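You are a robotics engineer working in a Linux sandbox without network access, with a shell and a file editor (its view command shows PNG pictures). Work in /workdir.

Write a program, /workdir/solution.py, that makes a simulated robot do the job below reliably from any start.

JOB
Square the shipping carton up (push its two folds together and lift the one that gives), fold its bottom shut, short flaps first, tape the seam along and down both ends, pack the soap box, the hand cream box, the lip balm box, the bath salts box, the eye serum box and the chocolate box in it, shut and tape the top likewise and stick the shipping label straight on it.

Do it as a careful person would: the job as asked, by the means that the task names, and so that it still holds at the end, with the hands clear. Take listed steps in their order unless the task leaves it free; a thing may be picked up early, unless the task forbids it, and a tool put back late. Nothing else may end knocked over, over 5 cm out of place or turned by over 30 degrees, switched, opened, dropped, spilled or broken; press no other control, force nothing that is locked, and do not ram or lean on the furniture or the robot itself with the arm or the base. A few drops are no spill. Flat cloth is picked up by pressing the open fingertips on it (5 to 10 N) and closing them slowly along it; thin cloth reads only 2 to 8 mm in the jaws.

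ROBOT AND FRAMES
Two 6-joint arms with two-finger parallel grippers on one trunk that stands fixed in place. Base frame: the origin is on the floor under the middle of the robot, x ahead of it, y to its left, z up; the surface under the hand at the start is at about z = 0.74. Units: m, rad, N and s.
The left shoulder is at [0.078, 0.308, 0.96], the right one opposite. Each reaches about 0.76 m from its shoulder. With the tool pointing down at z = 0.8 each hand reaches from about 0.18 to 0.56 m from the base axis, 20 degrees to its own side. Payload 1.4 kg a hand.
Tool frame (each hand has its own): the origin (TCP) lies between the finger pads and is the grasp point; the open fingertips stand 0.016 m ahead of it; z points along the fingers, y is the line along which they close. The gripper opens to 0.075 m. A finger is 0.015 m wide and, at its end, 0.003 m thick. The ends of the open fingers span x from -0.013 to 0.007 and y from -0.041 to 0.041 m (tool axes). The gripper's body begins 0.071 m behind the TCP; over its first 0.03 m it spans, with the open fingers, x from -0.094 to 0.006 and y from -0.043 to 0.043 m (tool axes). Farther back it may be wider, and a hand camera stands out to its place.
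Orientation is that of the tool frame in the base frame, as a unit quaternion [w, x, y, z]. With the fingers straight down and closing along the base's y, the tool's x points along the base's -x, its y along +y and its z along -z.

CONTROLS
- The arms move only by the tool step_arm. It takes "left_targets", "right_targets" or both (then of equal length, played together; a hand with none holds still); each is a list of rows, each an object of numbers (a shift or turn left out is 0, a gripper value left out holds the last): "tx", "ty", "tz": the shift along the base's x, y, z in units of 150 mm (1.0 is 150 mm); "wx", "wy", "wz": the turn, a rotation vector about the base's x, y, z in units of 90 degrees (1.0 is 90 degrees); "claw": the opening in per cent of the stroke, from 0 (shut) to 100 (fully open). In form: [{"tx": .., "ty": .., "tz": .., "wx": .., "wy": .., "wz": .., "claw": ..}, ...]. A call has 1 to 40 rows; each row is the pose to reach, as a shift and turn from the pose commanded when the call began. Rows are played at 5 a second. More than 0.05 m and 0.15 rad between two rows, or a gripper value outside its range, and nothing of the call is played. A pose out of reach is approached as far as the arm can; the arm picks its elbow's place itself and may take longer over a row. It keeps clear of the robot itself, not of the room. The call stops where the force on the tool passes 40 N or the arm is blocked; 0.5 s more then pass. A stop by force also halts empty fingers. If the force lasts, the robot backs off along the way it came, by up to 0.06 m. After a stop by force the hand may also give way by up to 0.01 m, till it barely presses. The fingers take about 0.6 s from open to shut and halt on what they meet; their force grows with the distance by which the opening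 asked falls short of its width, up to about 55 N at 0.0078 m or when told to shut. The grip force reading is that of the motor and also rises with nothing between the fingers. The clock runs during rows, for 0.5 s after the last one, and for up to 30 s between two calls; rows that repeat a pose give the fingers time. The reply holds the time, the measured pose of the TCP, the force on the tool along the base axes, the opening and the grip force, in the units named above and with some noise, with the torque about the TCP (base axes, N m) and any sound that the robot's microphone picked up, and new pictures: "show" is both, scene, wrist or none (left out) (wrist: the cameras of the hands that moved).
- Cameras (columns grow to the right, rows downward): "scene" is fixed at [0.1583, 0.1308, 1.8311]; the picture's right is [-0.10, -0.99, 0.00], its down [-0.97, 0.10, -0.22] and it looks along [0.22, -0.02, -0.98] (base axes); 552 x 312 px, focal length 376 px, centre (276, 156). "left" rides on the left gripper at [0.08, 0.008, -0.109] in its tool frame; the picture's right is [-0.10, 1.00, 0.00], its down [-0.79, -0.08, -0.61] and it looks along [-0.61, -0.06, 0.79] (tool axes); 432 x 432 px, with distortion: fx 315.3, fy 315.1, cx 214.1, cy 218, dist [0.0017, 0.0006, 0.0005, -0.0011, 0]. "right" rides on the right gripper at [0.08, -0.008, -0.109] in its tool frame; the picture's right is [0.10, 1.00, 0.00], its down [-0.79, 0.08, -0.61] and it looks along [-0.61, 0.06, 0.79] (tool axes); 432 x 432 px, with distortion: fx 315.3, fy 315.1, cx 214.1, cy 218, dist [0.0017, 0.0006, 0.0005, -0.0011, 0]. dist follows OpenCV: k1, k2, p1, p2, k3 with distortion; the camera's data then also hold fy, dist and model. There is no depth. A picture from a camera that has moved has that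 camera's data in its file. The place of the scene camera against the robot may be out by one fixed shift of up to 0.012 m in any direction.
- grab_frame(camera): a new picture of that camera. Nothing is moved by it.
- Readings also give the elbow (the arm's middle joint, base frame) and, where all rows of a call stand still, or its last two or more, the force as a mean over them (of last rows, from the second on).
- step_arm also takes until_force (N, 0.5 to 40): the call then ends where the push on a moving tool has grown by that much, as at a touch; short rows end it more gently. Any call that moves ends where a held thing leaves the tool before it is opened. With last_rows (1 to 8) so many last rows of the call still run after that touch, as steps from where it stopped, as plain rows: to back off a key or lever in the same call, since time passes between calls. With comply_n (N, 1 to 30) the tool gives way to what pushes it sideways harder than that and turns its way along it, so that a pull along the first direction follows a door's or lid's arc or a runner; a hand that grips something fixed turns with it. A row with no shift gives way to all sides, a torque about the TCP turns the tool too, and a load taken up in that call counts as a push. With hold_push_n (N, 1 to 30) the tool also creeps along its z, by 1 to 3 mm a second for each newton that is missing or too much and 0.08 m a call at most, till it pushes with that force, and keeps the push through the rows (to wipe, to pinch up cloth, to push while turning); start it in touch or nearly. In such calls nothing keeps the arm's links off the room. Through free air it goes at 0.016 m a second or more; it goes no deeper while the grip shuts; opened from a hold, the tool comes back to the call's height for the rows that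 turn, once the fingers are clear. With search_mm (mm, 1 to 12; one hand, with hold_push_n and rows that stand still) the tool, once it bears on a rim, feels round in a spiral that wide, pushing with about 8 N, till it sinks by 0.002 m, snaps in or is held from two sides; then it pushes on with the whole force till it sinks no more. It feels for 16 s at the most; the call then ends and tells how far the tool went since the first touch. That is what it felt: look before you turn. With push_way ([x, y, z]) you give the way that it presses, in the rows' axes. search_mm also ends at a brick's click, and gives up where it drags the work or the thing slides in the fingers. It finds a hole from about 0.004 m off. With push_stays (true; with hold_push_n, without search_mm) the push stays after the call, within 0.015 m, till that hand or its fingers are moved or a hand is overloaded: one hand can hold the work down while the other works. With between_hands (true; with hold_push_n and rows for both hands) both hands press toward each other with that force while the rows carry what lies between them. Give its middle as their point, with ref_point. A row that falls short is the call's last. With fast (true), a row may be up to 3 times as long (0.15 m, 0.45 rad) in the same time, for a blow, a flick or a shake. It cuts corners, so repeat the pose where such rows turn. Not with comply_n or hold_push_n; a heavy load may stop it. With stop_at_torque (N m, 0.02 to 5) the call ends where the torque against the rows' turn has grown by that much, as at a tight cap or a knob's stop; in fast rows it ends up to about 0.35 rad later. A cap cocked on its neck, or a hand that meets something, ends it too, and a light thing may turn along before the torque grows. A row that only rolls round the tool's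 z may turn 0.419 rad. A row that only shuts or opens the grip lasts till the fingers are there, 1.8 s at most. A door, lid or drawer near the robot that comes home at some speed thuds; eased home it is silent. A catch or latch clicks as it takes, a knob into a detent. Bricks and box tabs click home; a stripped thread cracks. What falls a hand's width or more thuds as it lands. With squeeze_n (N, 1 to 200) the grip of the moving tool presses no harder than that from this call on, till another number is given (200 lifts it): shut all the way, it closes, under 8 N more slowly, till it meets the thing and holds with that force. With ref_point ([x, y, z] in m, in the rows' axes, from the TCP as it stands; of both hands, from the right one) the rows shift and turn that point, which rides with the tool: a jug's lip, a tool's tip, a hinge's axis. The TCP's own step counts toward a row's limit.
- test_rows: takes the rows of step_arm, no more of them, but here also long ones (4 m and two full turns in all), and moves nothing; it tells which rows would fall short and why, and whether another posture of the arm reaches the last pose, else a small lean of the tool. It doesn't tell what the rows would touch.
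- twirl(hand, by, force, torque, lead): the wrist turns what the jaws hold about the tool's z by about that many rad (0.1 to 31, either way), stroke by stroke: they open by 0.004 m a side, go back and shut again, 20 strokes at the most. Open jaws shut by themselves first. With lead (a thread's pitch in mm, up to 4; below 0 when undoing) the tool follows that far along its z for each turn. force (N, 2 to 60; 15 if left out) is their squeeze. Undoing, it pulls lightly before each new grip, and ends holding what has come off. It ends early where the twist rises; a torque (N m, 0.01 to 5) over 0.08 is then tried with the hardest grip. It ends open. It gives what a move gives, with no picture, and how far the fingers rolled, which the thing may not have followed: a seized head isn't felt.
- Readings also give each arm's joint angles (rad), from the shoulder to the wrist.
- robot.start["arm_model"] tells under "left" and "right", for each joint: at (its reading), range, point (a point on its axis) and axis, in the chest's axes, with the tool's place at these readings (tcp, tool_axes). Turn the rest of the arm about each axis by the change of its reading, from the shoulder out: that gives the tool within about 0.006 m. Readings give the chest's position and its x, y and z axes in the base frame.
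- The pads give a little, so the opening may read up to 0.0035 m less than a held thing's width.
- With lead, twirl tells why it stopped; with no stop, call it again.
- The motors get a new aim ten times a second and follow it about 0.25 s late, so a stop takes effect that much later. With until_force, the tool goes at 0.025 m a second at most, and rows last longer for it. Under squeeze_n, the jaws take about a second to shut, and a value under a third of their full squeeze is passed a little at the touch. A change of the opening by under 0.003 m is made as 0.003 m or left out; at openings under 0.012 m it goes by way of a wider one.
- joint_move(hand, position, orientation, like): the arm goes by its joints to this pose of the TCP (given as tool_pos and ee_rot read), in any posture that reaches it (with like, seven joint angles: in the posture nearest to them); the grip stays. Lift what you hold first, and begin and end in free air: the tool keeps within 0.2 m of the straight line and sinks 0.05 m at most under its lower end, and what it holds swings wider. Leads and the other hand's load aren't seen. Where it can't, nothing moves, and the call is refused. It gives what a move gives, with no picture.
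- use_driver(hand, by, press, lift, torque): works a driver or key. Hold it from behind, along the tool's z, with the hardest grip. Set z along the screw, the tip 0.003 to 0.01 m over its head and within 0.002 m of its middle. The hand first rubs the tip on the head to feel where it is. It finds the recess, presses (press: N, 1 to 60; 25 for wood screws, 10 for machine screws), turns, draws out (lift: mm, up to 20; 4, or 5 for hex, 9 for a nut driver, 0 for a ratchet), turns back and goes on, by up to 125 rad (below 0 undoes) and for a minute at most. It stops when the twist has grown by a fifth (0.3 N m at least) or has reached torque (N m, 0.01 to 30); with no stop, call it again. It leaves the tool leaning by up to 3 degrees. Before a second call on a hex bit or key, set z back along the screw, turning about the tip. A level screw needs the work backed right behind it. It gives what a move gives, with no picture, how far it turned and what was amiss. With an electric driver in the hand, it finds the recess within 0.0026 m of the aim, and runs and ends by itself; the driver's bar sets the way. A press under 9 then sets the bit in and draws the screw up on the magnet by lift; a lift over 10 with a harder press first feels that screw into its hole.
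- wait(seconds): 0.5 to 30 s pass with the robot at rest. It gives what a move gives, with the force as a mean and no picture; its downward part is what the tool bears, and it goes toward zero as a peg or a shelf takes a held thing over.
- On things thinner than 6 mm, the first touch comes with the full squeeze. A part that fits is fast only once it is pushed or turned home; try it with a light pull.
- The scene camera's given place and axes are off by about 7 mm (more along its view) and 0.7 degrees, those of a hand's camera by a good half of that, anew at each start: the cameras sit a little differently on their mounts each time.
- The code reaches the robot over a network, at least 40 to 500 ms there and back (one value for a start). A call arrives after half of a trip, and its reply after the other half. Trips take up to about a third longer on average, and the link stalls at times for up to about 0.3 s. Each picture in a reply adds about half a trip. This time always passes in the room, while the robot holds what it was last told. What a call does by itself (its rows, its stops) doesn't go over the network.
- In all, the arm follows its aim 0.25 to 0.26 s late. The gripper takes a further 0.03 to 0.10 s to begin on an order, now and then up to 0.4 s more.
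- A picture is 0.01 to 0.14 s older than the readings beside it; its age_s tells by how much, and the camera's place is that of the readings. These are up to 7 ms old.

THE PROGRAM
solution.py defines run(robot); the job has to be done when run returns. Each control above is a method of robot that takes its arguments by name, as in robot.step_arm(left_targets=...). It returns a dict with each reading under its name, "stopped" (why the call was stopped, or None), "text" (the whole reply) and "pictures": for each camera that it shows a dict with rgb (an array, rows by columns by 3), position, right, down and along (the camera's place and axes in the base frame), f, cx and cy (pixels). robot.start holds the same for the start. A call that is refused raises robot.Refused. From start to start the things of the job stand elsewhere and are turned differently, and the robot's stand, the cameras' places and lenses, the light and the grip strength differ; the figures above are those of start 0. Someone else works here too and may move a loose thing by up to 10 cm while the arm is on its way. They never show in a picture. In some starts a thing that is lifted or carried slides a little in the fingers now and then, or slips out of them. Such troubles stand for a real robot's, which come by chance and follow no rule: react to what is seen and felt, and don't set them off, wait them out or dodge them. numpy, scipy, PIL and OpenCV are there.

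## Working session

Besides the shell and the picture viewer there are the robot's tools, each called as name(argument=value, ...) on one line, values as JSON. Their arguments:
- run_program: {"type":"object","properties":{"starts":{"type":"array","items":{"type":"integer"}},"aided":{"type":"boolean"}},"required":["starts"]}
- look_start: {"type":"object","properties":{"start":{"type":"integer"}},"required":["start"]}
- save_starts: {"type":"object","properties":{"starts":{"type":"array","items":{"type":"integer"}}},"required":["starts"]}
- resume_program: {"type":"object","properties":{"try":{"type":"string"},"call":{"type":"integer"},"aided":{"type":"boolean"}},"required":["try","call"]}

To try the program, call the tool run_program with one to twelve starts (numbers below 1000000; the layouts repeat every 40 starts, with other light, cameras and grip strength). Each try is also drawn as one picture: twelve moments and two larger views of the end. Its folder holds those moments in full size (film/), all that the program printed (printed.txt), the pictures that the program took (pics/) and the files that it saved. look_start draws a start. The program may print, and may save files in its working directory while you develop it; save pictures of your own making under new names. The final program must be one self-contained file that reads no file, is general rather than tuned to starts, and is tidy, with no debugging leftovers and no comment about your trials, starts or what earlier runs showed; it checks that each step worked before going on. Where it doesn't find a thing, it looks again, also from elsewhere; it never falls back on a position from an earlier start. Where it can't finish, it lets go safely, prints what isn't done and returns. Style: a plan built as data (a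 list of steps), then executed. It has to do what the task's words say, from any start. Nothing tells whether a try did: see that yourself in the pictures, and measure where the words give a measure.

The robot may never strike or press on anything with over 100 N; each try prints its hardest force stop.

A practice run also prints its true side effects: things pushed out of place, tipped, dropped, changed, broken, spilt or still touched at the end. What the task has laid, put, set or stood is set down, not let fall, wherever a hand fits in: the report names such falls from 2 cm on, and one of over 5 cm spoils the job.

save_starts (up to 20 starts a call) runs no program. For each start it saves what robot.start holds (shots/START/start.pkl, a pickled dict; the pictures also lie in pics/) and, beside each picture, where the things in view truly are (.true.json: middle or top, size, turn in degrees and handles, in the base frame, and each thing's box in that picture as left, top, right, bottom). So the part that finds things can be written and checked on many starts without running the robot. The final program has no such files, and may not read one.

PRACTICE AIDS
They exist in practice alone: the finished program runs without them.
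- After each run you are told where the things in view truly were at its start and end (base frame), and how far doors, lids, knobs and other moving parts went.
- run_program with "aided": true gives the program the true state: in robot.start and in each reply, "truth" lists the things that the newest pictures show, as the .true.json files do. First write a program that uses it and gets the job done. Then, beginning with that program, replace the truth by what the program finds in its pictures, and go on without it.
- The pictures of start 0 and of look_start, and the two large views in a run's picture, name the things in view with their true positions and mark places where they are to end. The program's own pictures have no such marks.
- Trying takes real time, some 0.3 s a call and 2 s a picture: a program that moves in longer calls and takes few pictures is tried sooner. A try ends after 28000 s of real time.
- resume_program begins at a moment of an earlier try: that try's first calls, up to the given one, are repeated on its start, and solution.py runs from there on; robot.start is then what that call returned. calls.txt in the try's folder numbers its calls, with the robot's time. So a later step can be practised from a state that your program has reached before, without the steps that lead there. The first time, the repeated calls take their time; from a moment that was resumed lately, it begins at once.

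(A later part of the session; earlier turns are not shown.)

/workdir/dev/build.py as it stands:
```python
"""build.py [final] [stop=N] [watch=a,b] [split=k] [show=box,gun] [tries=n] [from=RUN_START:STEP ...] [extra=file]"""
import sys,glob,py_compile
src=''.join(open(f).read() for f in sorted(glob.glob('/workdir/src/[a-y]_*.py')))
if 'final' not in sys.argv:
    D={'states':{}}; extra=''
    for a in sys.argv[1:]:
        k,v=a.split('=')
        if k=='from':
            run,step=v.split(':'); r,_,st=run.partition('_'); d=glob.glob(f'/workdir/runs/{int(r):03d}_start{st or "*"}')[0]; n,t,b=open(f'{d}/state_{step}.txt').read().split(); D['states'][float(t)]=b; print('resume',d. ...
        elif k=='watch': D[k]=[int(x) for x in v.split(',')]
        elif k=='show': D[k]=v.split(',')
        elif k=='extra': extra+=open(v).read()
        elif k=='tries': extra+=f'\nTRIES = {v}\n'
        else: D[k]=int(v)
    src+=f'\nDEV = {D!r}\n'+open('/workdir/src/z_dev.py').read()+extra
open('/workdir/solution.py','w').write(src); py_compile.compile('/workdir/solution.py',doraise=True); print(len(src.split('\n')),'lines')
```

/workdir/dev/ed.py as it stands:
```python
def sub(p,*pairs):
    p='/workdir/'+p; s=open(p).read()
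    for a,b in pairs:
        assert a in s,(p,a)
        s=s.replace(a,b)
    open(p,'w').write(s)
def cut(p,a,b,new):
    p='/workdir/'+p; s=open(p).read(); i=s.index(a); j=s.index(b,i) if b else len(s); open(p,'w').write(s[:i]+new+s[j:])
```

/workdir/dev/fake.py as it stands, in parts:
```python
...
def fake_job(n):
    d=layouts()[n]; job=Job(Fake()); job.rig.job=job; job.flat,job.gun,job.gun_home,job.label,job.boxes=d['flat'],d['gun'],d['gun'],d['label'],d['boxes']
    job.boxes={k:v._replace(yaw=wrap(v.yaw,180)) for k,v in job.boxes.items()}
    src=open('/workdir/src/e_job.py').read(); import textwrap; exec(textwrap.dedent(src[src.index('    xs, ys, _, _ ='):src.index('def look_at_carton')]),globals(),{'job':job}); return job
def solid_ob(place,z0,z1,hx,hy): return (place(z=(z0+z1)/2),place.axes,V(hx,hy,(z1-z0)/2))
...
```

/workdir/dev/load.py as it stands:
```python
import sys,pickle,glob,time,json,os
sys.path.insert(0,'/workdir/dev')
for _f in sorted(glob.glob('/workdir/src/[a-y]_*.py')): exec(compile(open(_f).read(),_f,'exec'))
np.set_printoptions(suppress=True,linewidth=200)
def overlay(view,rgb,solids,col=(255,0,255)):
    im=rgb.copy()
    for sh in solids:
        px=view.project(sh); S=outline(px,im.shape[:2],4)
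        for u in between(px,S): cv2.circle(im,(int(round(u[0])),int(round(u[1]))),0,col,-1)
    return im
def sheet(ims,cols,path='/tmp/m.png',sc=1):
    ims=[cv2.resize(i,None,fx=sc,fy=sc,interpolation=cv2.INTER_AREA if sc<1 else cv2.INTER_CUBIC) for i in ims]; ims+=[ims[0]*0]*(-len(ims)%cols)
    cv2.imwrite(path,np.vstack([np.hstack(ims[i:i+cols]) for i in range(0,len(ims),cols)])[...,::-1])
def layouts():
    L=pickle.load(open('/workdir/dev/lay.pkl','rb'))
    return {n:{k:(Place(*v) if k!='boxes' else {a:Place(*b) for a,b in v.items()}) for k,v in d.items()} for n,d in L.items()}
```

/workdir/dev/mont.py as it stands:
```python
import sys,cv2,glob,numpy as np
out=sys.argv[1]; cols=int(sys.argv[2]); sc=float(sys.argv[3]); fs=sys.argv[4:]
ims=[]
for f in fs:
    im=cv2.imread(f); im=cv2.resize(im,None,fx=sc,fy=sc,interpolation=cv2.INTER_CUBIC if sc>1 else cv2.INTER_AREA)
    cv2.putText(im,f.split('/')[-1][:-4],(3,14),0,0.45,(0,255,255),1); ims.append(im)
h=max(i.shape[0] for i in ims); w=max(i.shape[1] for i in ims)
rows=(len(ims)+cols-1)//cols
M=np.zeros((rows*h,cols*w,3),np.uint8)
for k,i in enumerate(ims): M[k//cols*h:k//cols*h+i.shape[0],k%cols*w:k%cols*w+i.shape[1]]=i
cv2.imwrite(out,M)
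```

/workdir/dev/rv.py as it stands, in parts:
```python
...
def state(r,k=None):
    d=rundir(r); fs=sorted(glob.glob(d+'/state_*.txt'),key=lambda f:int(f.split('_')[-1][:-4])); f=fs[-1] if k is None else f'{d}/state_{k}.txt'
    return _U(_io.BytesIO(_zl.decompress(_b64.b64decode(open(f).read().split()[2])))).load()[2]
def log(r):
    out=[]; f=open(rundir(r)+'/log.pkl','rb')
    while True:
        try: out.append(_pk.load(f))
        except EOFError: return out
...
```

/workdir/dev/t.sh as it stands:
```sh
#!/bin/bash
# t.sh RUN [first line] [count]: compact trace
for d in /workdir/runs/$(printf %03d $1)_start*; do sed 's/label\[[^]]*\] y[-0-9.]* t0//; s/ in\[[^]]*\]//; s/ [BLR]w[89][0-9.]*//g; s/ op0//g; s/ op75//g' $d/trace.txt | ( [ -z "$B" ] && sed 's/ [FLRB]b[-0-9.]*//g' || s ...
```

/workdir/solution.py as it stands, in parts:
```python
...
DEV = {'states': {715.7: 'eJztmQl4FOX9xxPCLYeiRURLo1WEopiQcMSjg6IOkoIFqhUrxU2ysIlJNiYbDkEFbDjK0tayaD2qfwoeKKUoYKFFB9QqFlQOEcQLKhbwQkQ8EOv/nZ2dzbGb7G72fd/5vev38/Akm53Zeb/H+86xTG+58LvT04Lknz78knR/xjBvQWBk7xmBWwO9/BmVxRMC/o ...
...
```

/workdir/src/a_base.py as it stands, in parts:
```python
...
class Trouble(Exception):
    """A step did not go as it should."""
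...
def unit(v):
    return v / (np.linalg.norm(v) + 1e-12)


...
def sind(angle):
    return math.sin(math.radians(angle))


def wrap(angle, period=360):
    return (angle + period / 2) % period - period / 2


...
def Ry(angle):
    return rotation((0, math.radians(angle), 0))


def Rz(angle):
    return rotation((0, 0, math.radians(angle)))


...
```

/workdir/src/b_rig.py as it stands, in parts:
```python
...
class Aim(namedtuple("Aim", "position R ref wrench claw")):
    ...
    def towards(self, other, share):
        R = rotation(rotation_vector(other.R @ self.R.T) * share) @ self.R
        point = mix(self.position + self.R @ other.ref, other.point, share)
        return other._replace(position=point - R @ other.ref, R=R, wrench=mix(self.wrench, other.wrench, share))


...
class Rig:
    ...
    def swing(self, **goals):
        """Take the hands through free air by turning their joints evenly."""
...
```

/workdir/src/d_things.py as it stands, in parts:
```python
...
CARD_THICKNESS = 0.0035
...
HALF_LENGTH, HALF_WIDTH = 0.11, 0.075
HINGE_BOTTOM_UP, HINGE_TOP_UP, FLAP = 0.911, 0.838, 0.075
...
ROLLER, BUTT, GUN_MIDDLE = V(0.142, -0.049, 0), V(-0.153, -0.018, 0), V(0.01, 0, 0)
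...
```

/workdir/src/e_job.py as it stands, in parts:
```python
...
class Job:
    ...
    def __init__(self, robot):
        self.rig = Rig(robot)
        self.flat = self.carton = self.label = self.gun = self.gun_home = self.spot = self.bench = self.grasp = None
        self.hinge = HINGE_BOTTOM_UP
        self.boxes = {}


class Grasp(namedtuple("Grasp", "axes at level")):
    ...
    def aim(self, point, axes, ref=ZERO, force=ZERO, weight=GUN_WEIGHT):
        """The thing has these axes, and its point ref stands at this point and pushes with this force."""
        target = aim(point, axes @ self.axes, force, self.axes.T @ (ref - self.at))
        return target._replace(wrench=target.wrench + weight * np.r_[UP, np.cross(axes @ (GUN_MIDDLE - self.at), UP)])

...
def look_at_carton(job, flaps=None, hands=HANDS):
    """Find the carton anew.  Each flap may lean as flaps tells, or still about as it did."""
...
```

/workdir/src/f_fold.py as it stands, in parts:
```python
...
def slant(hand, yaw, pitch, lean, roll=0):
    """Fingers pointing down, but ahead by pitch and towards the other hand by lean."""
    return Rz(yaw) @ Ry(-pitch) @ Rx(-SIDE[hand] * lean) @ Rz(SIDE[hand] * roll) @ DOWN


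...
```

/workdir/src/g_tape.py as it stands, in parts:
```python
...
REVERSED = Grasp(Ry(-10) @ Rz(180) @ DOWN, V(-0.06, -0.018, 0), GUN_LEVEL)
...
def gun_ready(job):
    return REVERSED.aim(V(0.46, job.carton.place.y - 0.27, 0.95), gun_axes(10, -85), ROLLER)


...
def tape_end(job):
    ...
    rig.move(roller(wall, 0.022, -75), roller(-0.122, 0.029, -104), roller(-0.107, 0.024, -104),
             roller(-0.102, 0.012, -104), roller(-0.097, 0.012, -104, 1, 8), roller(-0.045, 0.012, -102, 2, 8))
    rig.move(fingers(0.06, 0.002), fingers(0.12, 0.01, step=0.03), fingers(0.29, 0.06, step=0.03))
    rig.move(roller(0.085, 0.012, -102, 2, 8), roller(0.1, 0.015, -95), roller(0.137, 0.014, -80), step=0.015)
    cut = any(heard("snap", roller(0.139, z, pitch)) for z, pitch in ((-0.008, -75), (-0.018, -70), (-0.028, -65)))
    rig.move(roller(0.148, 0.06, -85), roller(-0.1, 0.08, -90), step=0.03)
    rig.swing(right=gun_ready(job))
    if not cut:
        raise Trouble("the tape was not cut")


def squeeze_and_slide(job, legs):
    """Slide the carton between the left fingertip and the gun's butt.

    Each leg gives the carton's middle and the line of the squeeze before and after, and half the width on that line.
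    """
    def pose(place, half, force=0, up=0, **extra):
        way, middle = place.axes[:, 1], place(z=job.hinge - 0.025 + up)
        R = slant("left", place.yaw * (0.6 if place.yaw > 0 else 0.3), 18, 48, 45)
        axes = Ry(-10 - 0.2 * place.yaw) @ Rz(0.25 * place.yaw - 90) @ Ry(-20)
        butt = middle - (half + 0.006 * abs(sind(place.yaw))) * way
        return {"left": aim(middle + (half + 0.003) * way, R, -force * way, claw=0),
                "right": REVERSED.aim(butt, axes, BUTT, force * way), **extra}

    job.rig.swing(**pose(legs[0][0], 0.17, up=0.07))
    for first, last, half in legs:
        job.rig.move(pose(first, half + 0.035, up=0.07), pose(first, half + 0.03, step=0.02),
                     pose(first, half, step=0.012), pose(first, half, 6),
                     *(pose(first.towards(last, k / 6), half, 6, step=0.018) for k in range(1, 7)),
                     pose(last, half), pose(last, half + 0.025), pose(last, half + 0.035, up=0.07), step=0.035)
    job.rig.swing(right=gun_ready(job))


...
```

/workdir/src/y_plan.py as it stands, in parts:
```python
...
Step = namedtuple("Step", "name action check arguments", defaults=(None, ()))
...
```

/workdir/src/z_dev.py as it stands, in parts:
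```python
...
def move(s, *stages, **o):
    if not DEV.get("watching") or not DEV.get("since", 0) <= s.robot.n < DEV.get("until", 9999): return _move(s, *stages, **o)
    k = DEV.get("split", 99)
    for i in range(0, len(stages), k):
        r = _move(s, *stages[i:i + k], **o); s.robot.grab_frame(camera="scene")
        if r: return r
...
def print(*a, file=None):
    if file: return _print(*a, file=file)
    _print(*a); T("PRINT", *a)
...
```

```bash
cd /workdir; dev/t.sh 88 | cut -c1-200 | tail -11; python3 - <<'E'
exec(open('dev/rv.py').read())
print(state(88,28).carton.place)
for r in log(88):
    if 327<=r['n']+317<=333 or 327<=r['n']<=333:
        print(r['n'],[ (t['centre'],t['yaw']) for t in r.get('truth') or [] if t['name']=='shipping carton'])
E
python3 dev/build.py from=88:28 stop=29 tries=1 watch=28 split=3
```

```text
[353] t=846 | r [ 0.462 -0.203  0.953] e[2 1 3] r1 F[ 1  1 -3] op22 
==== 31 lay the tape gun down
[354] t=851 | r [ 0.462 -0.203  0.953] e[2 1 3] r1 F[ 1 -0 -3] op22 | l [0.183 0.228 1.064] e[ 2 -3  0] r0 F[ 1 -1  2] 
[355] t=856 | r [ 0.325 -0.2    1.025] e[-2 -2 -1] r1 F[-2 -2 -5] op22 
[356] t=860 | r [ 0.324 -0.199  0.767] e[-3 -0  1] r1 F[0 0 0] op22 
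[357] t=861 | r [ 0.322 -0.2    0.766] e[-4 -2  0] r1 F[-1 -0  1] op60 
[358] t=863 | r [ 0.321 -0.178  0.891] e[-1 -2 -3] r1 F[ 2  1 -2] op60 
==== 32 put the tape gun back
[359] t=866 | r [ 0.273 -0.183  0.957] e[ 1  0 -2] r0 F[ 1  0 -0] 
[360] right t=866 C[0.5, 0.081, 0.79] y-81 t90  gun[0.353, -0.255, 0.769] y-79.0 t0 feeder[0.496, -0.41, 0.777] y-90.0 t0 Bt90.1 Ft90.3 Lt90 Rt90
[361] t=871 | r [ 0.315 -0.166  0.896] e[-0 -1  2] r1 F[-2 -1  1] op60 
Place(x=np.float64(0.41210119488902985), y=np.float64(0.060888705662876456), yaw=np.float64(13.943159341186245), raised=0.0)
327 [([0.342, 0.041, 0.79], 106.0)]
328 [([0.342, 0.041, 0.79], 106.0)]
329 [([0.356, 0.018, 0.79], 127.0)]
330 [([0.46, -0.005, 0.79], -166.0)]
331 [([0.567, -0.006, 0.79], -147.0)]
332 [([0.567, -0.006, 0.79], -147.0)]
333 [([0.567, -0.006, 0.79], -147.0)]
resume 088_start13 call 327
1744 lines
```

View /workdir/runs/088_start13/film.png

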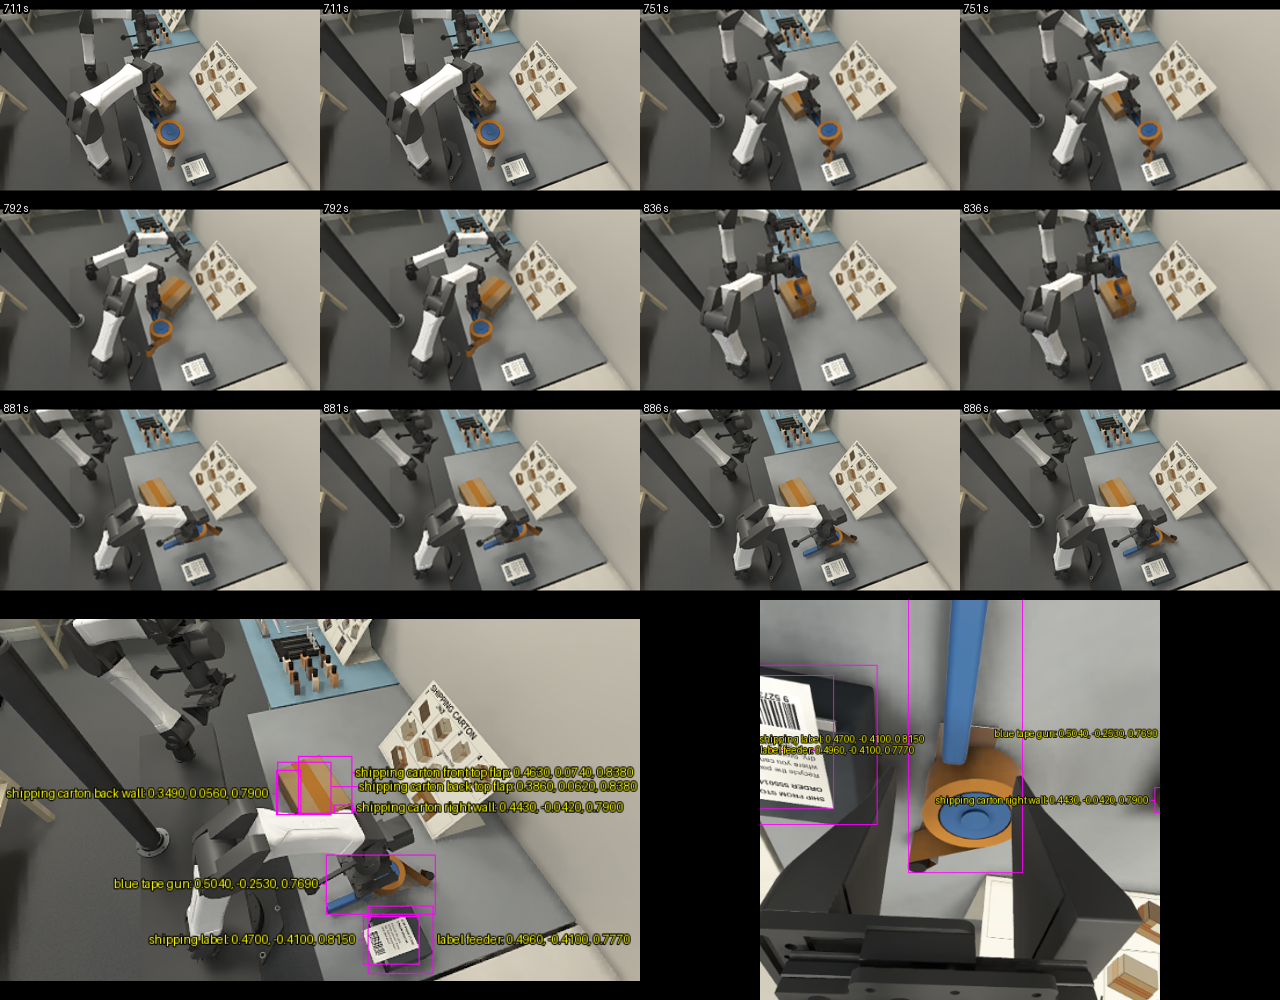

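```bash
cd /workdir; cat src/y_plan.py src/h_turn.py src/d_things.py
```

```text
# ---------------------------------------------------------------- the plan

Step = namedtuple("Step", "name action check arguments", defaults=(None, ()))
TRIES = 3
PLAN = [
    Step("calibrate the arms", calibrate),
    Step("find the things", take_stock),
    Step("clear the spot to work at", clear_spot),
    Step("square the carton up", square_up, is_square),
    Step("stand it bottom up", stand_up, ready_to_fold),
    Step("fold the short bottom flaps", fold_short_flaps),
    Step("fold the long bottom flaps", fold_long_flaps),
    Step("turn the tape gun round", turn_gun),
    Step("take the tape gun", take_gun),
    Step("set the carton right", shove_to_spot),
    Step("tape the bottom from one end", tape_end),
    Step("turn the carton round", turn_carton),
    Step("set the carton right", shove_to_spot),
    Step("tape the bottom from the other end", tape_end),
    Step("lay the tape gun down", park_gun),
    Step("turn the carton over", turn_over),
    Step("spread the short top flaps", spread_short_flaps, short_flaps_spread),
    *(Step(f"pack the {box.name}", pack, is_packed, (box,)) for box in BOXES),
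    Step("fold the short top flaps", fold_short_flaps),
    Step("fold the long top flaps", fold_long_flaps),
    Step("take the tape gun", take_gun),
    Step("set the carton right", shove_to_spot),
    Step("tape the top from one end", tape_end),
    Step("turn the carton round", turn_carton),
    Step("set the carton right", shove_to_spot),
    Step("tape the top from the other end", tape_end),
    Step("lay the tape gun down", park_gun),
    Step("put the tape gun back", restore_gun),
]


def back_off(job):
    """Lift the hands straight up, out of whatever they were doing."""
    rig = job.rig
    lifts = {}
    for hand in HANDS:
        p, R = rig.pose(hand)
        lifts[hand] = aim(V(p[0], p[1] + 0.03 * SIDE[hand], max(p[2], job.hinge + 0.11)), R, ref=ZERO)
    rig.move(lifts, step=0.02, may_stop=True)


def attempt(job, step):
    """Do a step until its check holds.  Returns what went wrong last, or None."""
    reason = None
    for _ in range(TRIES):
        try:
            if reason:
                back_off(job)
            step.action(job, *step.arguments)
            if step.check is None or step.check(job, *step.arguments):
                return None
            reason = "its check failed"
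        except (Trouble, job.rig.robot.Refused) as trouble:
            reason = str(trouble)
        print(f"{step.name}: {reason}")
    return reason


def run(robot):
    job = Job(robot)
    for number, step in enumerate(PLAN):
        if attempt(job, step):
            back_off(job)
            print("Not done: " + "; ".join(later.name for later in PLAN[number:]))
            return
    print("Done.")
# ---------------------------------------------------------------- turning the carton over

def turn_over(job):
    """Two quarter turns about the length: the open left fingers turn one end, the right fingertip is the pivot."""
    look_at_carton(job)
    rig, half = job.rig, HALF_LENGTH + CARD_THICKNESS

    def pose(place, z, turn, force=0, out=0, **extra):
        way = place.axes[:, 1]
        R = place.axes @ Ry(turn - 232) @ Rx(-128) @ Rz(90) @ DOWN
        return {"left": aim(place(0, half + out, z), R, -force * way, V(0.007, 0, 0.016), 0.05),
                "right": aim(place(0, -half - 0.002 - out, z), slant("right", place.yaw, 20, 45), force * way, claw=0), **extra}

    first, middle, last = job.carton.place, job.spot._replace(yaw=6), job.spot._replace(yaw=10)
    rig.swing(**pose(first, 0.92, 0, out=0.06))
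    for start, end, heights in ((first, middle, (0.845, 0.895, 0.8185)), (middle, last, (0.8185, 0.872, 0.811))):
        low, high, down = heights
        rig.move(pose(start, low, 0, out=0.02, step=0.03), pose(start, low, 0), pose(start, low, 0, 8, hold=2),
                 pose(start, low + 0.02, 0, 8),
                 *(pose(start.towards(end, share), z, 90 * share, 8, step=0.02) for share, z in
                   ((0.15, high - 0.01), (0.35, high), (0.55, high), (0.8, high - 0.02), (1, down + 0.015))),
                 pose(end, down - 0.004, 90, 8, step=0.005), pose(end, down - 0.002, 90), pose(end, down, 90, out=0.02))
    rig.move(pose(last, 0.93, 62, out=0.07), step=0.03)
    job.hinge, job.carton = HINGE_TOP_UP, Carton(last, 0, (0, 0, 0, 0))
    look_at_carton(job)


def spread_short_flaps(job):
    """Bend the short top flaps outwards, so that a hand fits into the carton."""
    rig, place = job.rig, job.carton.place

    def pressed(angle, force, out=0, up=0, **extra):
        def pose(hand, side):
            rise, face = V(0, side * sind(angle), cosd(angle)), V(0, -side * cosd(angle), sind(angle))
            point = place(*(V(0, side * HALF_LENGTH, job.hinge + up) + 0.052 * rise + (0.004 + out) * face))
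            return aim(point, slant(hand, place.yaw, 15, np.interp(angle, (60, 115), (14, 22))), -force * place.axes @ face)
        return both(pose, **extra)

    rig.swing(**shut(pressed(0, 0, 0.025, 0.06)))
    rig.move(pressed(0, 0, 0.02, step=0.02), pressed(0, 0),
             *(pressed(angle, force) for angle, force in ((10, 4), (30, 5), (60, 6), (90, 6), (115, 6))))
    rig.wait(8)
    rig.move(pressed(115, 0), pressed(90, 0), pressed(60, 0), pressed(40, 0, 0.005), pressed(30, 0, 0.01, 0.04), step=0.015)


def short_flaps_spread(job):
    look_at_carton(job, (-66, -66, 0, 0))
    return max(job.carton.flaps[:2]) < -45


# ---------------------------------------------------------------- the things

CARD = Colour(-58, 16, 0.19, 0.62)
FINGERTIPS = np.array([(0.005, -0.039, 0.016), (0.005, 0.039, 0.016)])
CARD_THICKNESS = 0.0035


def flat_panel(y0, y1, z0, z1, half):
    corners = block((-half, y0, TABLE), (half, y1, TABLE + CARD_THICKNESS))
    corners[:, 2] += np.where(CORNERS[:, 1] > 0, z1, z0)
    return corners


# The flat carton: each wall, and the same again with its two flaps.  Its folds are at y = -0.185 and 0.185.
FLAT = np.array([flat_panel(y0 + inset, y1 - inset, z0, z1, half)
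                 for y0, y1, z0, z1, flaps in ((-0.035, 0.185, 0, 0, 0.1235), (-0.185, -0.035, 0.005, 0, 0.1192),
                                               (0.035, 0.185, 0.006, 0.0035, 0.1192),
                                               (-0.185, 0.035, 0.006, 0.006, 0.1235))
                 for inset, half in ((-0.001, 0.048), (0.0028, flaps))])


def find_flat(views):
    images = [view.showing(CARD) for view in views]
    seeds = [(x, y, yaw) for x, y in blobs(views, images, TABLE, (0.15, 0.7, -0.4, 0.4), 1500)
             for yaw in (-45, -20, 0, 20, 45)]
    return locate(views, images, lambda x: Place(*x).carry(FLAT), seeds, (0.03, 0.03, 10), (0.05, 0.05, 20), gap=7)


def fit_arms(views, flat):
    """Both arms' errors and the flat carton's place, from its outline in all these views."""
    arms = {view.arm.name: view.arm for view in views}
    size, tips = len(ERROR_SPREAD), {}
    for hand, arm in arms.items():
        arm.error = np.zeros(size)
        own = [view for view in views if view.arm is arm]
        arm.shade, pixels = fingertips(own)
        tips[hand] = own[0], pixels

    def error(x, hand):
        return x[3:].reshape(2, size)[HANDS.index(hand)]

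    def scene(x):
        shape = Place(*x[:3]).carry(FLAT)
        return [view.project(shape, view.camera(error(x, view.arm.name))) for view in views]

    def other_misses(x):
        """The fingertips have to show where they do, and straight ahead the TCP is about where it is read."""
        misses = []
        for hand, (view, pixels) in tips.items():
            arm = arms[hand]
            p, R = arm.pose(view.q, error(x, hand))
            misses += list(view.project(FINGERTIPS @ R.T + p, view.camera(error(x, hand))) - pixels)
            misses.append((arm.pose(AHEAD, error(x, hand))[0] - arm.chain(AHEAD)[0]) / 0.002)
        return np.concatenate(misses)

    mean = np.r_[flat[:3], np.zeros(2 * size)]
    fit = fit_outline(mean, mean, np.r_[0.1, 0.1, 30, ERROR_SPREAD, ERROR_SPREAD], scene,
                      [view.showing(CARD) for view in views], (50, 40, 25, 15, 8, 5, 4), more=other_misses)
    for hand, arm in arms.items():
        arm.error = error(fit.x, hand)
    return fit


# The standing carton in its own axes: y runs along the seam, the far side is at +x.
HALF_LENGTH, HALF_WIDTH = 0.11, 0.075
HINGE_BOTTOM_UP, HINGE_TOP_UP, FLAP = 0.911, 0.838, 0.075
Carton = namedtuple("Carton", "place skew flaps lying", defaults=[False])


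def carton_solids(x, hinge, lying=False):
    """Walls and upper flaps for x: place, skew, and how far the left, right, far and near flaps lean in."""
    along, across = V(0, 1, 0), Rz(x[3]) @ V(1, 0, 0)
    sides = ((HALF_LENGTH * along, across, HALF_WIDTH, 0.004), (-HALF_LENGTH * along, -across, HALF_WIDTH, 0.004),
             (HALF_WIDTH * across, -along, HALF_LENGTH, 0), (-HALF_WIDTH * across, along, HALF_LENGTH, 0))
    u, v, w = (CORNERS * V(2, CARD_THICKNESS, 1) - V(1, CARD_THICKNESS / 2, 0)).T[:, :, None]
    solids = []
    for (middle, way, half, lower), lean in zip(sides, x[4:]):
        out = V(-way[1], way[0], 0)
        pivot = middle + CARD_THICKNESS / 2 * out + (hinge - lower) * UP
        solids.append(pivot + u * (half + 0.002) * way + v * out + w * (TABLE - pivot[2]) * UP)
        rise, face = cosd(lean) * UP - sind(lean) * out, cosd(lean) * out + sind(lean) * UP
        solids.append(pivot + u * (half - 0.002) * way + v * face + w * FLAP * rise)
    if hinge == HINGE_TOP_UP:
        solids.append(block((-HALF_WIDTH, -HALF_LENGTH, TABLE), (HALF_WIDTH, HALF_LENGTH, TABLE + CARD_THICKNESS)))
    solids = np.array(solids)
    if lying:
        solids = (solids - 0.8635 * UP) @ Ry(90) + (TABLE + HALF_WIDTH * across[0] + CARD_THICKNESS) * UP
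    return Place(*x[:3]).carry(solids)


def find_carton(views, hinge, expected, far=False):
    """The opened carton, looked for near where and how it is expected, or else far around."""
    images = [view.showing(CARD) for view in views]
    loose = hinge == HINGE_BOTTOM_UP
    mean = V(*expected.place[:3], expected.skew * loose, *expected.flaps)
    shifts, turns = ((-0.1, -0.05, 0, 0.05, 0.1), (-60, -30, 0, 30, 60, 90)) if far else ((0,), (0,))
    seeds = [mean + V(x, y, yaw, 0, 0, 0, 0, 0) for x in shifts for y in shifts for yaw in turns]
    return locate(views, images, lambda x: carton_solids(x, hinge, expected.lying), seeds,
                  (0.015, 0.015, 8, 0, 0, 0, 0, 0), (0.02, 0.02, 15, 5 if loose else 0.3, 12, 12, 12, 12))


Box = namedtuple("Box", "name length width height colour")
BOXES = [Box("soap box", 0.078, 0.052, 0.028, Colour(11, 24, 0.075, 0.45)),
         Box("hand cream box", 0.095, 0.040, 0.030, Colour(-131, 20, 0.13, 2)),
         Box("lip balm box", 0.072, 0.030, 0.024, Colour(-83, 11, 0.3, 2)),
         Box("bath salts box", 0.075, 0.050, 0.032, Colour(61, 20, 0.13, 2)),
         Box("eye serum box", 0.085, 0.032, 0.032, Colour(139, 18, 0.14, 2)),
         Box("chocolate box", 0.085, 0.054, 0.022, Colour(5, 16, 0.36, 3))]


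def box_solid(box):
    return block((-box.length / 2, -box.width / 2, 0), (box.length / 2, box.width / 2, box.height))


def find_box(views, box, region, raised=0):
    """Place of a box that lies flat within (x0, x1, y0, y1), with its length along its own x."""
    images = [view.showing_pale(box.colour) for view in views]
    floor = TABLE + raised
    solid = box_solid(box)[None] + floor * UP
    seeds = [(x, y, yaw) for x, y in blobs(views, images, floor + 0.7 * box.height, region)
             for yaw in range(-75, 91, 15)]
    return locate(views, images, lambda x: Place(*x).carry(solid), seeds, (0.008, 0.008, 8), (0.02, 0.02, 20), gap=4)


def disc(x, y, radius, z):
    angles = np.arange(8) * math.pi / 4
    return np.c_[x + radius * np.cos(angles), y + radius * np.sin(angles), np.full(8, z)]


# The tape gun in its own axes, as it lies on its side: x runs from the butt to the roller.
GUN_BLUE = Colour(134, 18, 0.22, 2)
GUN_LEVEL = 0.766
GUN_HANDLE, GUN_HUB = block((-0.152, -0.028, 0.7515), (-0.025, -0.008, 0.7825)), disc(0.035, 0.011, 0.0368, 0.7914)
GUN_ROLL = np.vstack([disc(0.035, 0.011, 0.06, z) for z in (TABLE, 0.792)])
GUN_NOSE = block((0.05, -0.062, TABLE), (0.155, -0.012, 0.792))
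ROLLER, BUTT, GUN_MIDDLE = V(0.142, -0.049, 0), V(-0.153, -0.018, 0), V(0.01, 0, 0)
ROLLER_RADIUS, GUN_WEIGHT = 0.012, 4.3


def find_gun(views, region):
    images = [view.showing(GUN_BLUE) for view in views]
    solids = np.array([GUN_HANDLE, GUN_HUB])
    seeds = [(*(V(x, y, 0) - Rz(yaw) @ solid.mean(0))[:2], yaw) for x, y in blobs(views, images, 0.785, region, 300)
             for solid in solids for yaw in range(-110, 61, 10)]
    return locate(views, images, lambda x: Place(*x).carry(solids), seeds, (0.01, 0.01, 5), (0.02, 0.02, 20))


LABEL_LEVEL = 0.815
LABEL = block((-0.057, -0.038, 0), (0.057, 0.038, 0.0001))
FEEDER = block((-0.06, -0.055, TABLE), (0.085, 0.055, LABEL_LEVEL))


def whiteness(view, level):
    """Plain and nearly as bright as the brightest of the points at this level."""
    plain = view.saturation < 0.14
    top = np.percentile(view.light[plain], level)
    return view.masked(ramp(view.light, 0.74 * top, 0.9 * top) * plain)


def find_label(views, region, z=LABEL_LEVEL):
    images = []
    for view in views:
        white = whiteness(view, 99)
        images.append(view.masked(cv2.morphologyEx(np.nan_to_num(white), cv2.MORPH_CLOSE, np.ones((9, 9)))))
    seeds = [(x, y, yaw) for x, y in blobs(views, images, z, region, 500) for yaw in range(-60, 61, 15)]
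    solid = LABEL[None] + z * UP
    return locate(views, images, lambda x: Place(*x).carry(solid), seeds, (0.01, 0.01, 6), (0.02, 0.02, 20))
```

```bash
cd /workdir; python3 - <<'E'
exec(open('dev/ed.py').read())
s=open('src/g_tape.py').read()
i=s.index('def squeeze_and_slide')
s=s[:i]+'''def squeeze_and_slide(job, first, last, half):
    """Slide the carton from first to last between the left fingertip and the gun's butt, each half from its middle."""
    squeeze, friction = (6, 0) if job.hinge == HINGE_BOTTOM_UP else (10, 2)

    def pose(share, out=0, force=0, drag=0, up=0, **extra):
        place, ahead, z = first.towards(last, share), first.towards(last, share + 0.1), job.hinge - 0.025 + up
        left, right = (drag * unit(ahead(0, side * half) - place(0, side * half)) - side * force * place.axes[:, 1]
                       for side in (1, -1))
        R = slant("left", place.yaw * (0.6 if place.yaw > 0 else 0.3), 18, 48, 45)
        axes = Ry(-10 - 0.2 * place.yaw) @ Rz(0.25 * place.yaw - 90) @ Ry(-20)
        butt = place(0, -half - out - 0.006 * abs(sind(place.yaw)), z)
        return {"left": aim(place(0, half + out + 0.003, z), R, left, claw=0),
                "right": REVERSED.aim(butt, axes, BUTT, right), **extra}

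    job.rig.swing(**pose(0, 0.055, up=0.07))
    job.rig.move(pose(0, 0.03, step=0.02), pose(0, step=0.012), pose(0, 0, squeeze),
                 *(pose(k / 6, 0, squeeze, friction, step=0.015) for k in range(1, 7)),
                 pose(1), pose(1, 0.025), pose(1, 0.035, up=0.07), step=0.035)
    job.rig.swing(right=gun_ready(job))


def set_carton(job, turns):
    """Bring the carton to the spot, once it has made this many half turns in all; it is squeezed lengthwise and across by turns."""
    for _ in range(7):
        place, due, onward = job.carton.place, job.turns < turns, job.spot._replace(yaw=48)
        x, y, yaw, _ = np.subtract(place, job.spot)
        if not due and -0.015 < x < 0.03 and abs(y) < 0.03 and -7 < yaw < 11:
            return
        if -60 < place.yaw < (32 if due else 60):
            goal = onward if due else job.spot
            squeeze_and_slide(job, place, goal, HALF_LENGTH + CARD_THICKNESS)
        else:
            goal = onward._replace(yaw=onward.yaw - 90)
            squeeze_and_slide(job, place._replace(yaw=wrap(place.yaw - 90, 180)), onward, HALF_WIDTH + CARD_THICKNESS)
        job.carton = job.carton._replace(place=goal)
        look_at_carton(job, hands=["left"])
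        job.turns += due and place.yaw > 0 > job.carton.place.yaw
    raise Trouble("the carton does not come to the spot")


'''
s=s.replace('''        raise Trouble("the tape was not cut")
''','''        raise Trouble("the tape was not cut")
    job.carton = job.carton._replace(flaps=(90,) * 4)
''')
open('src/g_tape.py','w').write(s)
sub('src/e_job.py',('self.hinge = HINGE_BOTTOM_UP\n','self.hinge, self.turns = HINGE_BOTTOM_UP, 0\n'))
sub('src/y_plan.py',('''    Step("set the carton right", shove_to_spot),
    Step("tape the bottom from one end", tape_end),
    Step("turn the carton round", turn_carton),
    Step("set the carton right", shove_to_spot),
''','''    Step("set the carton right", set_carton, arguments=(0,)),
    Step("tape the bottom from one end", tape_end),
    Step("turn the carton round", set_carton, arguments=(1,)),
'''),('''    Step("set the carton right", shove_to_spot),
    Step("tape the top from one end", tape_end),
    Step("turn the carton round", turn_carton),
    Step("set the carton right", shove_to_spot),
''','''    Step("set the carton right", set_carton, arguments=(1,)),
    Step("tape the top from one end", tape_end),
    Step("turn the carton round", set_carton, arguments=(2,)),
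'''))
E
cat > /tmp/x.py <<'E'
def _b(job): job.turns = 1; job.carton = job.carton._replace(flaps=(90,) * 4)
DEV["before"] = _b
E
python3 dev/build.py from=88:28 shift=-1 tries=1 extra=/tmp/x.py; ls runs/080_start13/pics | tail -12; python3 dev/mont.py /tmp/m.png 3 1.0 $(ls runs/080_start13/pics/*_right.png | tail -3)
```

```text
resume 088_start13 call 327
1746 lines
337_right.json
337_right.png
339_right.json
339_right.png
341_right.json
341_right.png
343_right.json
343_right.png
345_left.json
345_left.png
346_right.json
346_right.png
```

resume_program(try="088_start13", call=327, aided=true)

```text
start 13: the program ran to its end; ended at 888 s after 40 calls; force stops 0; side effects: order gun is still touched; picture: runs/089_start13/film.png
truly, at the start (base frame, m): shipping carton middle [0.485, 0.11, 0.742], turned -90.0 degrees; soap box middle [0.39, 0.31, 0.754], turned -86.0 degrees; shipping carton inside top [0.443, 0.11, 0.818], turned -90.0 degrees; hand cream box middle [0.39, 0.405, 0.755], turned -95.0 degrees; lip balm box middle [0.512, 0.31, 0.752], turned -93.0 degrees; bath salts box middle [0.512, 0.405, 0.756], turned -84.0 degrees; eye serum box middle [0.634, 0.31, 0.756], turned -88.0 degrees; chocolate box middle [0.634, 0.405, 0.751], turned -94.0 degrees; shipping label middle [0.47, -0.41, 0.815], turned -90.0 degrees; shipping carton back bottom flap middle [0.399, -0.04, 0.751], turned to 0.0 degrees (shut 90.0, open 0.0); shipping carton front bottom flap middle [0.399, 0.11, 0.742], turned to 0.0 degrees (shut 90.0, open 0.0); shipping carton left bottom flap middle [0.403, 0.145, 0.748], turned to 0.0 degrees (shut 90.0, open 0.0); shipping carton back wall middle [0.485, -0.04, 0.751], turned to 178.0 degrees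 (shut 90.0, open 0.0); shipping carton left wall middle [0.485, 0.145, 0.748], turned to 2.0 degrees (shut 90.0, open 0.0); shipping carton back top flap middle [0.571, -0.04, 0.751], turned to 0.0 degrees (shut 90.0, open 0.0); shipping carton front top flap middle [0.571, 0.11, 0.742], turned to 0.0 degrees (shut 90.0, open 0.0)
truly, at the end (base frame, m): shipping carton middle [0.465, 0.273, 0.79], turned -77.0 degrees; shipping label middle [0.47, -0.41, 0.815], turned -90.0 degrees; blue tape gun middle [0.47, -0.264, 1.092], turned 78.0 degrees; shipping carton left top flap middle [0.373, 0.328, 0.834], turned to 90.0 degrees (shut 90.0, open 0.0); shipping carton left wall middle [0.365, 0.365, 0.79], turned to 90.0 degrees (shut 90.0, open 0.0); shipping carton back top flap middle [0.352, 0.248, 0.838], turned to 90.0 degrees (shut 90.0, open 0.0); shipping carton front top flap middle [0.428, 0.265, 0.838], turned to 90.3 degrees (shut 90.0, open 0.0); shipping carton back wall middle [0.315, 0.239, 0.79], turned to 90.0 degrees (shut 90.0, open 0.0); shipping carton right top flap middle [0.407, 0.184, 0.834], turned to 90.0 degrees (shut 90.0, open 0.0); shipping carton right wall middle [0.415, 0.147, 0.79], turned to 90.0 degrees (shut 90.0, open 0.0); flat cocoa foundation bottle middle [0.53, 0.66, 0.787], turned -99.0 degrees; label feeder middle [0.496, -0.41, 0.777], turned -90.0 degrees; flat ivory foundation bottle middle [0.615, 0.66, 0.787], turned -99.0 degrees; flat tan foundation bottle middle [0.53, 0.74, 0.787], turned -94.0 degrees
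truly, parts that move: shipping carton back bottom flap turns from 90 (shut) to 0 (open) degrees: 0 at the start, 0 to 90 on the way, 90 at the end; shipping carton front bottom flap turns from 90 (shut) to 0 (open) degrees: 0 at the start, 0 to 0 on the way, 0 at the end; shipping carton left bottom flap turns from 90 (shut) to 0 (open) degrees: 0 at the start, 0 to 89.7 on the way, 89.7 at the end; shipping carton back wall turns from 90 (shut) to 0 (open) degrees: 178 at the start, 90 to 178 on the way, 90 at the end; shipping carton left wall turns from 90 (shut) to 0 (open) degrees: 2 at the start, 2 to 90 on the way, 90 at the end; shipping carton back top flap turns from 90 (shut) to 0 (open) degrees: 0 at the start, 0 to 90.3 on the way, 90 at the end; shipping carton front top flap turns from 90 (shut) to 0 (open) degrees: 0 at the start, 0 to 90.3 on the way, 90.3 at the end; shipping carton right top flap turns from 90 (shut) to 0 (open) degrees: 87.1 at the start, 87.1 to 90.1 on the way, 90 at the end
tape the top from the other end: the tape was not cut
FAILED 28 tape the top from the other end
```

```bash
cd /workdir; dev/t.sh 89 | cut -c1-170 | head -36
```

```text
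==== 27 turn the carton round
[328] t=751 | l [0.371 0.23  0.884] e[1 2 1] r0 F[0 1 1] | r [ 0.454 -0.104  0.884] e[1 0 1] r1 F[-4 -2 -5] op22 
[329] t=756 | l [0.298 0.167 0.881] e[-2  1 -2] r1 F[ 1 -1 -2] GIVE3 | r [ 0.523 -0.038  0.876] e[-2 -1 -7] r1 F[-2 -2 -6] op22 
[330] t=762 | r [ 0.462 -0.207  0.954] e[2 2 4] r0 F[ 2  1 -2] op22 
[331] t=768 | l [0.268 0.179 1.032] e[-1 -2 -3] r1 F[ 1  0 -1] 
[332] left t=768 C[0.362, 0.007, 0.79] y137 t90 Bt90.2 Ft90.3 Lt90 Rt90
[333] t=772 | l [0.368 0.22  1.006] e[-1 -0  2] r1 F[-3 -1 -2] 
[334] left t=772 C[0.362, 0.007, 0.79] y137 t90 Bt90.2 Ft90.3 Lt90 Rt90
[335] t=778 | l [0.504 0.161 0.885] e[-3 -1  2] r0 F[0 0 0] | r [ 0.319 -0.041  0.886] e[-2 -1  3] r2 F[-2 -2 -5] op22 
[336] t=784 | l [0.326 0.141 0.879] e[ 0 -2 -4] r0 F[ 0 -0 -1] | r [ 0.499 -0.013  0.882] e[-1  1 -1] r1 F[ 3  3 -5] op22 
[337] t=790 | r [ 0.461 -0.207  0.949] e[ 1  1 -1] r0 F[ 2  0 -1] op22 
[338] t=796 | l [0.268 0.18  1.032] e[-0 -1 -2] r1 F[-0  1 -2] 
[339] left t=796 C[0.468, 0.005, 0.79] y-157 t90 Bt90.2 Ft90.3 Lt90 Rt90
[340] t=800 | l [0.368 0.219 1.004] e[-1 -1 -0] r1 F[-2 -1 -1] 
[341] left t=800 C[0.468, 0.005, 0.79] y-157 t90 Bt90.2 Ft90.3 Lt90 Rt90
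[342] t=806 | l [0.384 0.201 0.883] e[-1 -1  0] r1 F[0 0 0] | r [ 0.485 -0.051  0.885] e[-1 -0  2] r1 F[-2 -2 -5] op22 
[343] t=811 | l [0.322 0.143 0.88 ] e[-3 -0 -3] r1 F[ 0 -1 -1] | r [ 0.501 -0.016  0.881] e[ 1 -2 -2] r1 F[ 2  2 -5] op22 
[344] t=817 | r [ 0.46  -0.196  0.951] e[ 0 -1  1] r0 F[ 2  0 -1] op22 
[345] t=824 | l [0.268 0.179 1.033] e[-1 -1 -2] r1 F[1 0 0] 
[346] left t=824 C[0.465, 0.002, 0.79] y-150 t90 Bt90.2 Ft90.3 Lt90 Rt90
[347] t=828 | l [0.368 0.219 1.004] e[-2 -1 -1] r1 F[-1 -1 -1] 
[348] left t=828 C[0.465, 0.002, 0.79] y-150 t90 Bt90.2 Ft90.3 Lt90 Rt90
[349] t=834 | l [0.573 0.154 0.884] e[-0 -2  1] r7 F[-6 -1  0] GIVE7 | r [ 0.275 -0.02   0.886] e[-1 -1  3] r4 F[-1 -1 -4] op22 GIVE4 
[350] t=840 | l [0.37  0.211 0.881] e[-3 -0 -2] r1 F[-0  0 -1] GIVE5 | r [ 0.449 -0.081  0.881] e[-2 -2 -2] r1 F[-1 -1 -5] op22 
[351] t=846 | r [ 0.464 -0.202  0.954] e[ 4 -1  4] r0 F[ 2 -0 -1] op22 
[352] t=853 | l [0.268 0.182 1.032] e[-1  1 -3] r1 F[ 0  0 -0] 
[353] left t=853 C[0.493, 0.086, 0.79] y-76 t90 Bt90.1 Ft90.3 Lt90 Rt90
[354] t=857 | l [0.368 0.22  1.006] e[-1 -0  1] r1 F[-2 -0 -1] 
[355] left t=857 C[0.493, 0.086, 0.79] y-76 t90 Bt90.1 Ft90.3 Lt90 Rt90
==== 28 tape the top from the other end
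[356] t=860 | l [0.398 0.143 0.915] e[ 0  0 -1] r1 F[ 1 -0  2] op48 | r [ 0.46  -0.106  0.843] e[-1 -2  1] r0 F[-1  0 -3] op22 
[357] t=864 | l [0.388 0.125 0.836] e[-17  11  -7] r5 F[-4  3 25] op48 | r [ 0.451 -0.082  0.784] e[-3 -2  0] r0 F[ 0 -0 -3] op22 
[358] NOTE ['heard: rip, snap, rip']
[358] t=866 | r [ 0.439 -0.049  0.804] e[-8  2 -2] r1 F[ 3 -7 -6] op22 
[359] NOTE ['heard: rip']
[359] t=867 | r [ 0.442 -0.052  0.842] e[-6  4  0] r1 F[ 0 -1 -7] op22 
```

View /tmp/m.png

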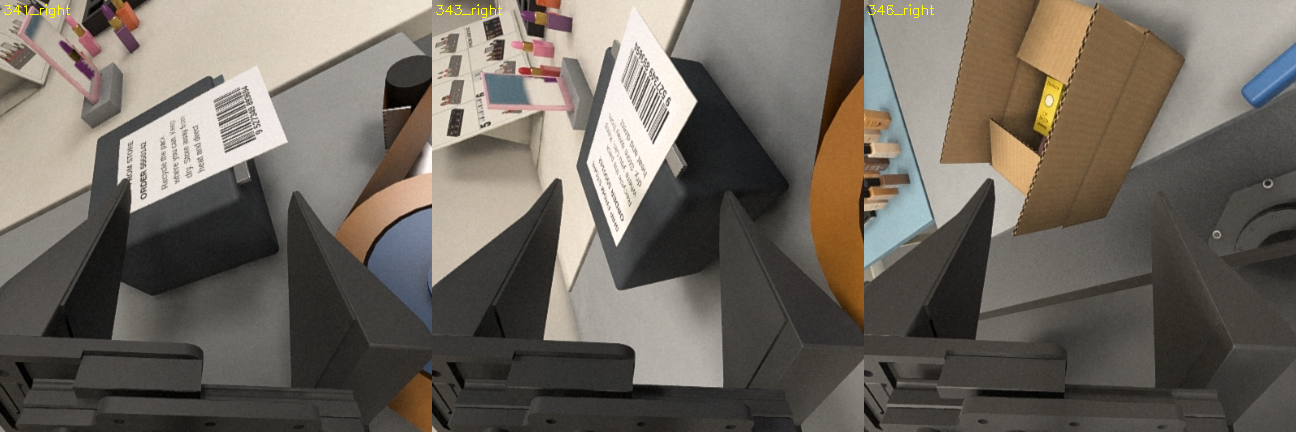

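```bash
cd /workdir; dev/t.sh 89 | cut -c1-170 | tail -14; python3 - <<'E'
exec(open('dev/rv.py').read())
print(state(89,28).carton.place)
for r in log(89):
    if 355<=r['n']<=373:
        print(r['n'],[ (t['centre'],t['yaw'],t['tilt']) for t in r.get('truth') or [] if t['name']=='shipping carton' or 'gun' in t['name']], [(t['name'][16:],t['now']) for t in r.get('truth') or [] if 'top flap' in t['name'] and ('back' in t['name'] or 'front' in t['name'])])
E
```

```text
[358] t=866 | r [ 0.439 -0.049  0.804] e[-8  2 -2] r1 F[ 3 -7 -6] op22 
[359] NOTE ['heard: rip']
[359] t=867 | r [ 0.442 -0.052  0.842] e[-6  4  0] r1 F[ 0 -1 -7] op22 
[360] NOTE ['heard: rip, snap']
[360] t=872 | r [ 0.402 -0.057  0.805] e[-27 -81 -49] r15 F[ 2 -7 -6] op22 
[361] t=876 | l [0.346 0.345 0.9  ] e[-1 -2 -1] r0 F[1 2 0] op48 
[362] t=880 | r [0.386 0.203 0.857] e[1 4 2] r1 F[ 1  3 -3] op22 
[363] t=881 | r [0.392 0.218 0.857] e[ 8 17 23] r4 F[-1  1 -2] op22 
[364] t=882 | r [0.394 0.222 0.858] e[10 22 34] r6 F[ 2  3 -2] op22 
[365] t=883 | r [0.396 0.228 0.858] e[13 28 44] r7 F[ 2  2 -1] op22 
[366] t=886 | r [ 0.445 -0.03   0.923] e[3 1 2] r1 F[-0 -1 -5] op22 
[367] t=888 | r [ 0.465 -0.203  0.954] e[5 1 4] r1 F[ 2  1 -3] op22 
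PRINT tape the top from the other end: the tape was not cut
PRINT FAILED 28 tape the top from the other end
Place(x=np.float64(0.4177635326386306), y=np.float64(0.06540175157019053), yaw=np.float64(14.142189409035325), raised=0.0)
355 [([0.493, 0.086, 0.79], -76.0, 90), ([0.469, -0.262, 1.09], 84.0, 91)] [('back top flap', 90.1), ('front top flap', 90.3)]
356 [([0.493, 0.086, 0.79], -76.0, 90), ([0.487, -0.224, 0.934], 102.0, 91)] [('front top flap', 90.3), ('back top flap', 90.1)]
357 [([0.493, 0.086, 0.79], -76.0, 90), ([0.484, -0.219, 0.842], 103.0, 91)] [('back top flap', 90.1), ('front top flap', 90.3)]
358 [([0.493, 0.087, 0.79], -76.0, 90), ([0.477, -0.191, 0.859], 104.0, 90)] [('back top flap', 90.1), ('front top flap', 90.3)]
359 [([0.493, 0.086, 0.79], -76.0, 90), ([0.475, -0.187, 0.904], 104.0, 90)] [('back top flap', 90.1), ('front top flap', 90.3)]
360 [([0.493, 0.086, 0.79], -76.0, 90), ([0.422, -0.048, 0.954], -97.0, 82)] [('back top flap', 90.1), ('front top flap', 90.3)]
361 [([0.486, 0.132, 0.79], -76.0, 90), ([0.417, -0.016, 0.951], -96.0, 82)] [('back top flap', 90.0), ('front top flap', 90.3)]
362 [([0.465, 0.273, 0.79], -77.0, 90), ([0.402, 0.128, 0.985], 95.0, 91)] [('back top flap', 90.0), ('front top flap', 90.3)]
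363 [([0.465, 0.273, 0.79], -77.0, 90), ([0.407, 0.125, 0.974], 91.0, 94)] [('back top flap', 90.0), ('front top flap', 90.3)]
364 [([0.465, 0.273, 0.79], -77.0, 90), ([0.412, 0.117, 0.964], 93.0, 94)] [('back top flap', 90.0), ('front top flap', 90.3)]
365 [([0.465, 0.273, 0.79], -77.0, 90), ([0.416, 0.112, 0.952], 94.0, 95)] [('back top flap', 90.0), ('front top flap', 90.3)]
366 [([0.465, 0.273, 0.79], -77.0, 90), ([0.453, -0.08, 1.065], -27.0, 91)] [('back top flap', 90.0), ('front top flap', 90.3)]
367 [([0.465, 0.273, 0.79], -77.0, 90), ([0.47, -0.264, 1.092], 78.0, 91)] [('back top flap', 90.0), ('front top flap', 90.3)]
```

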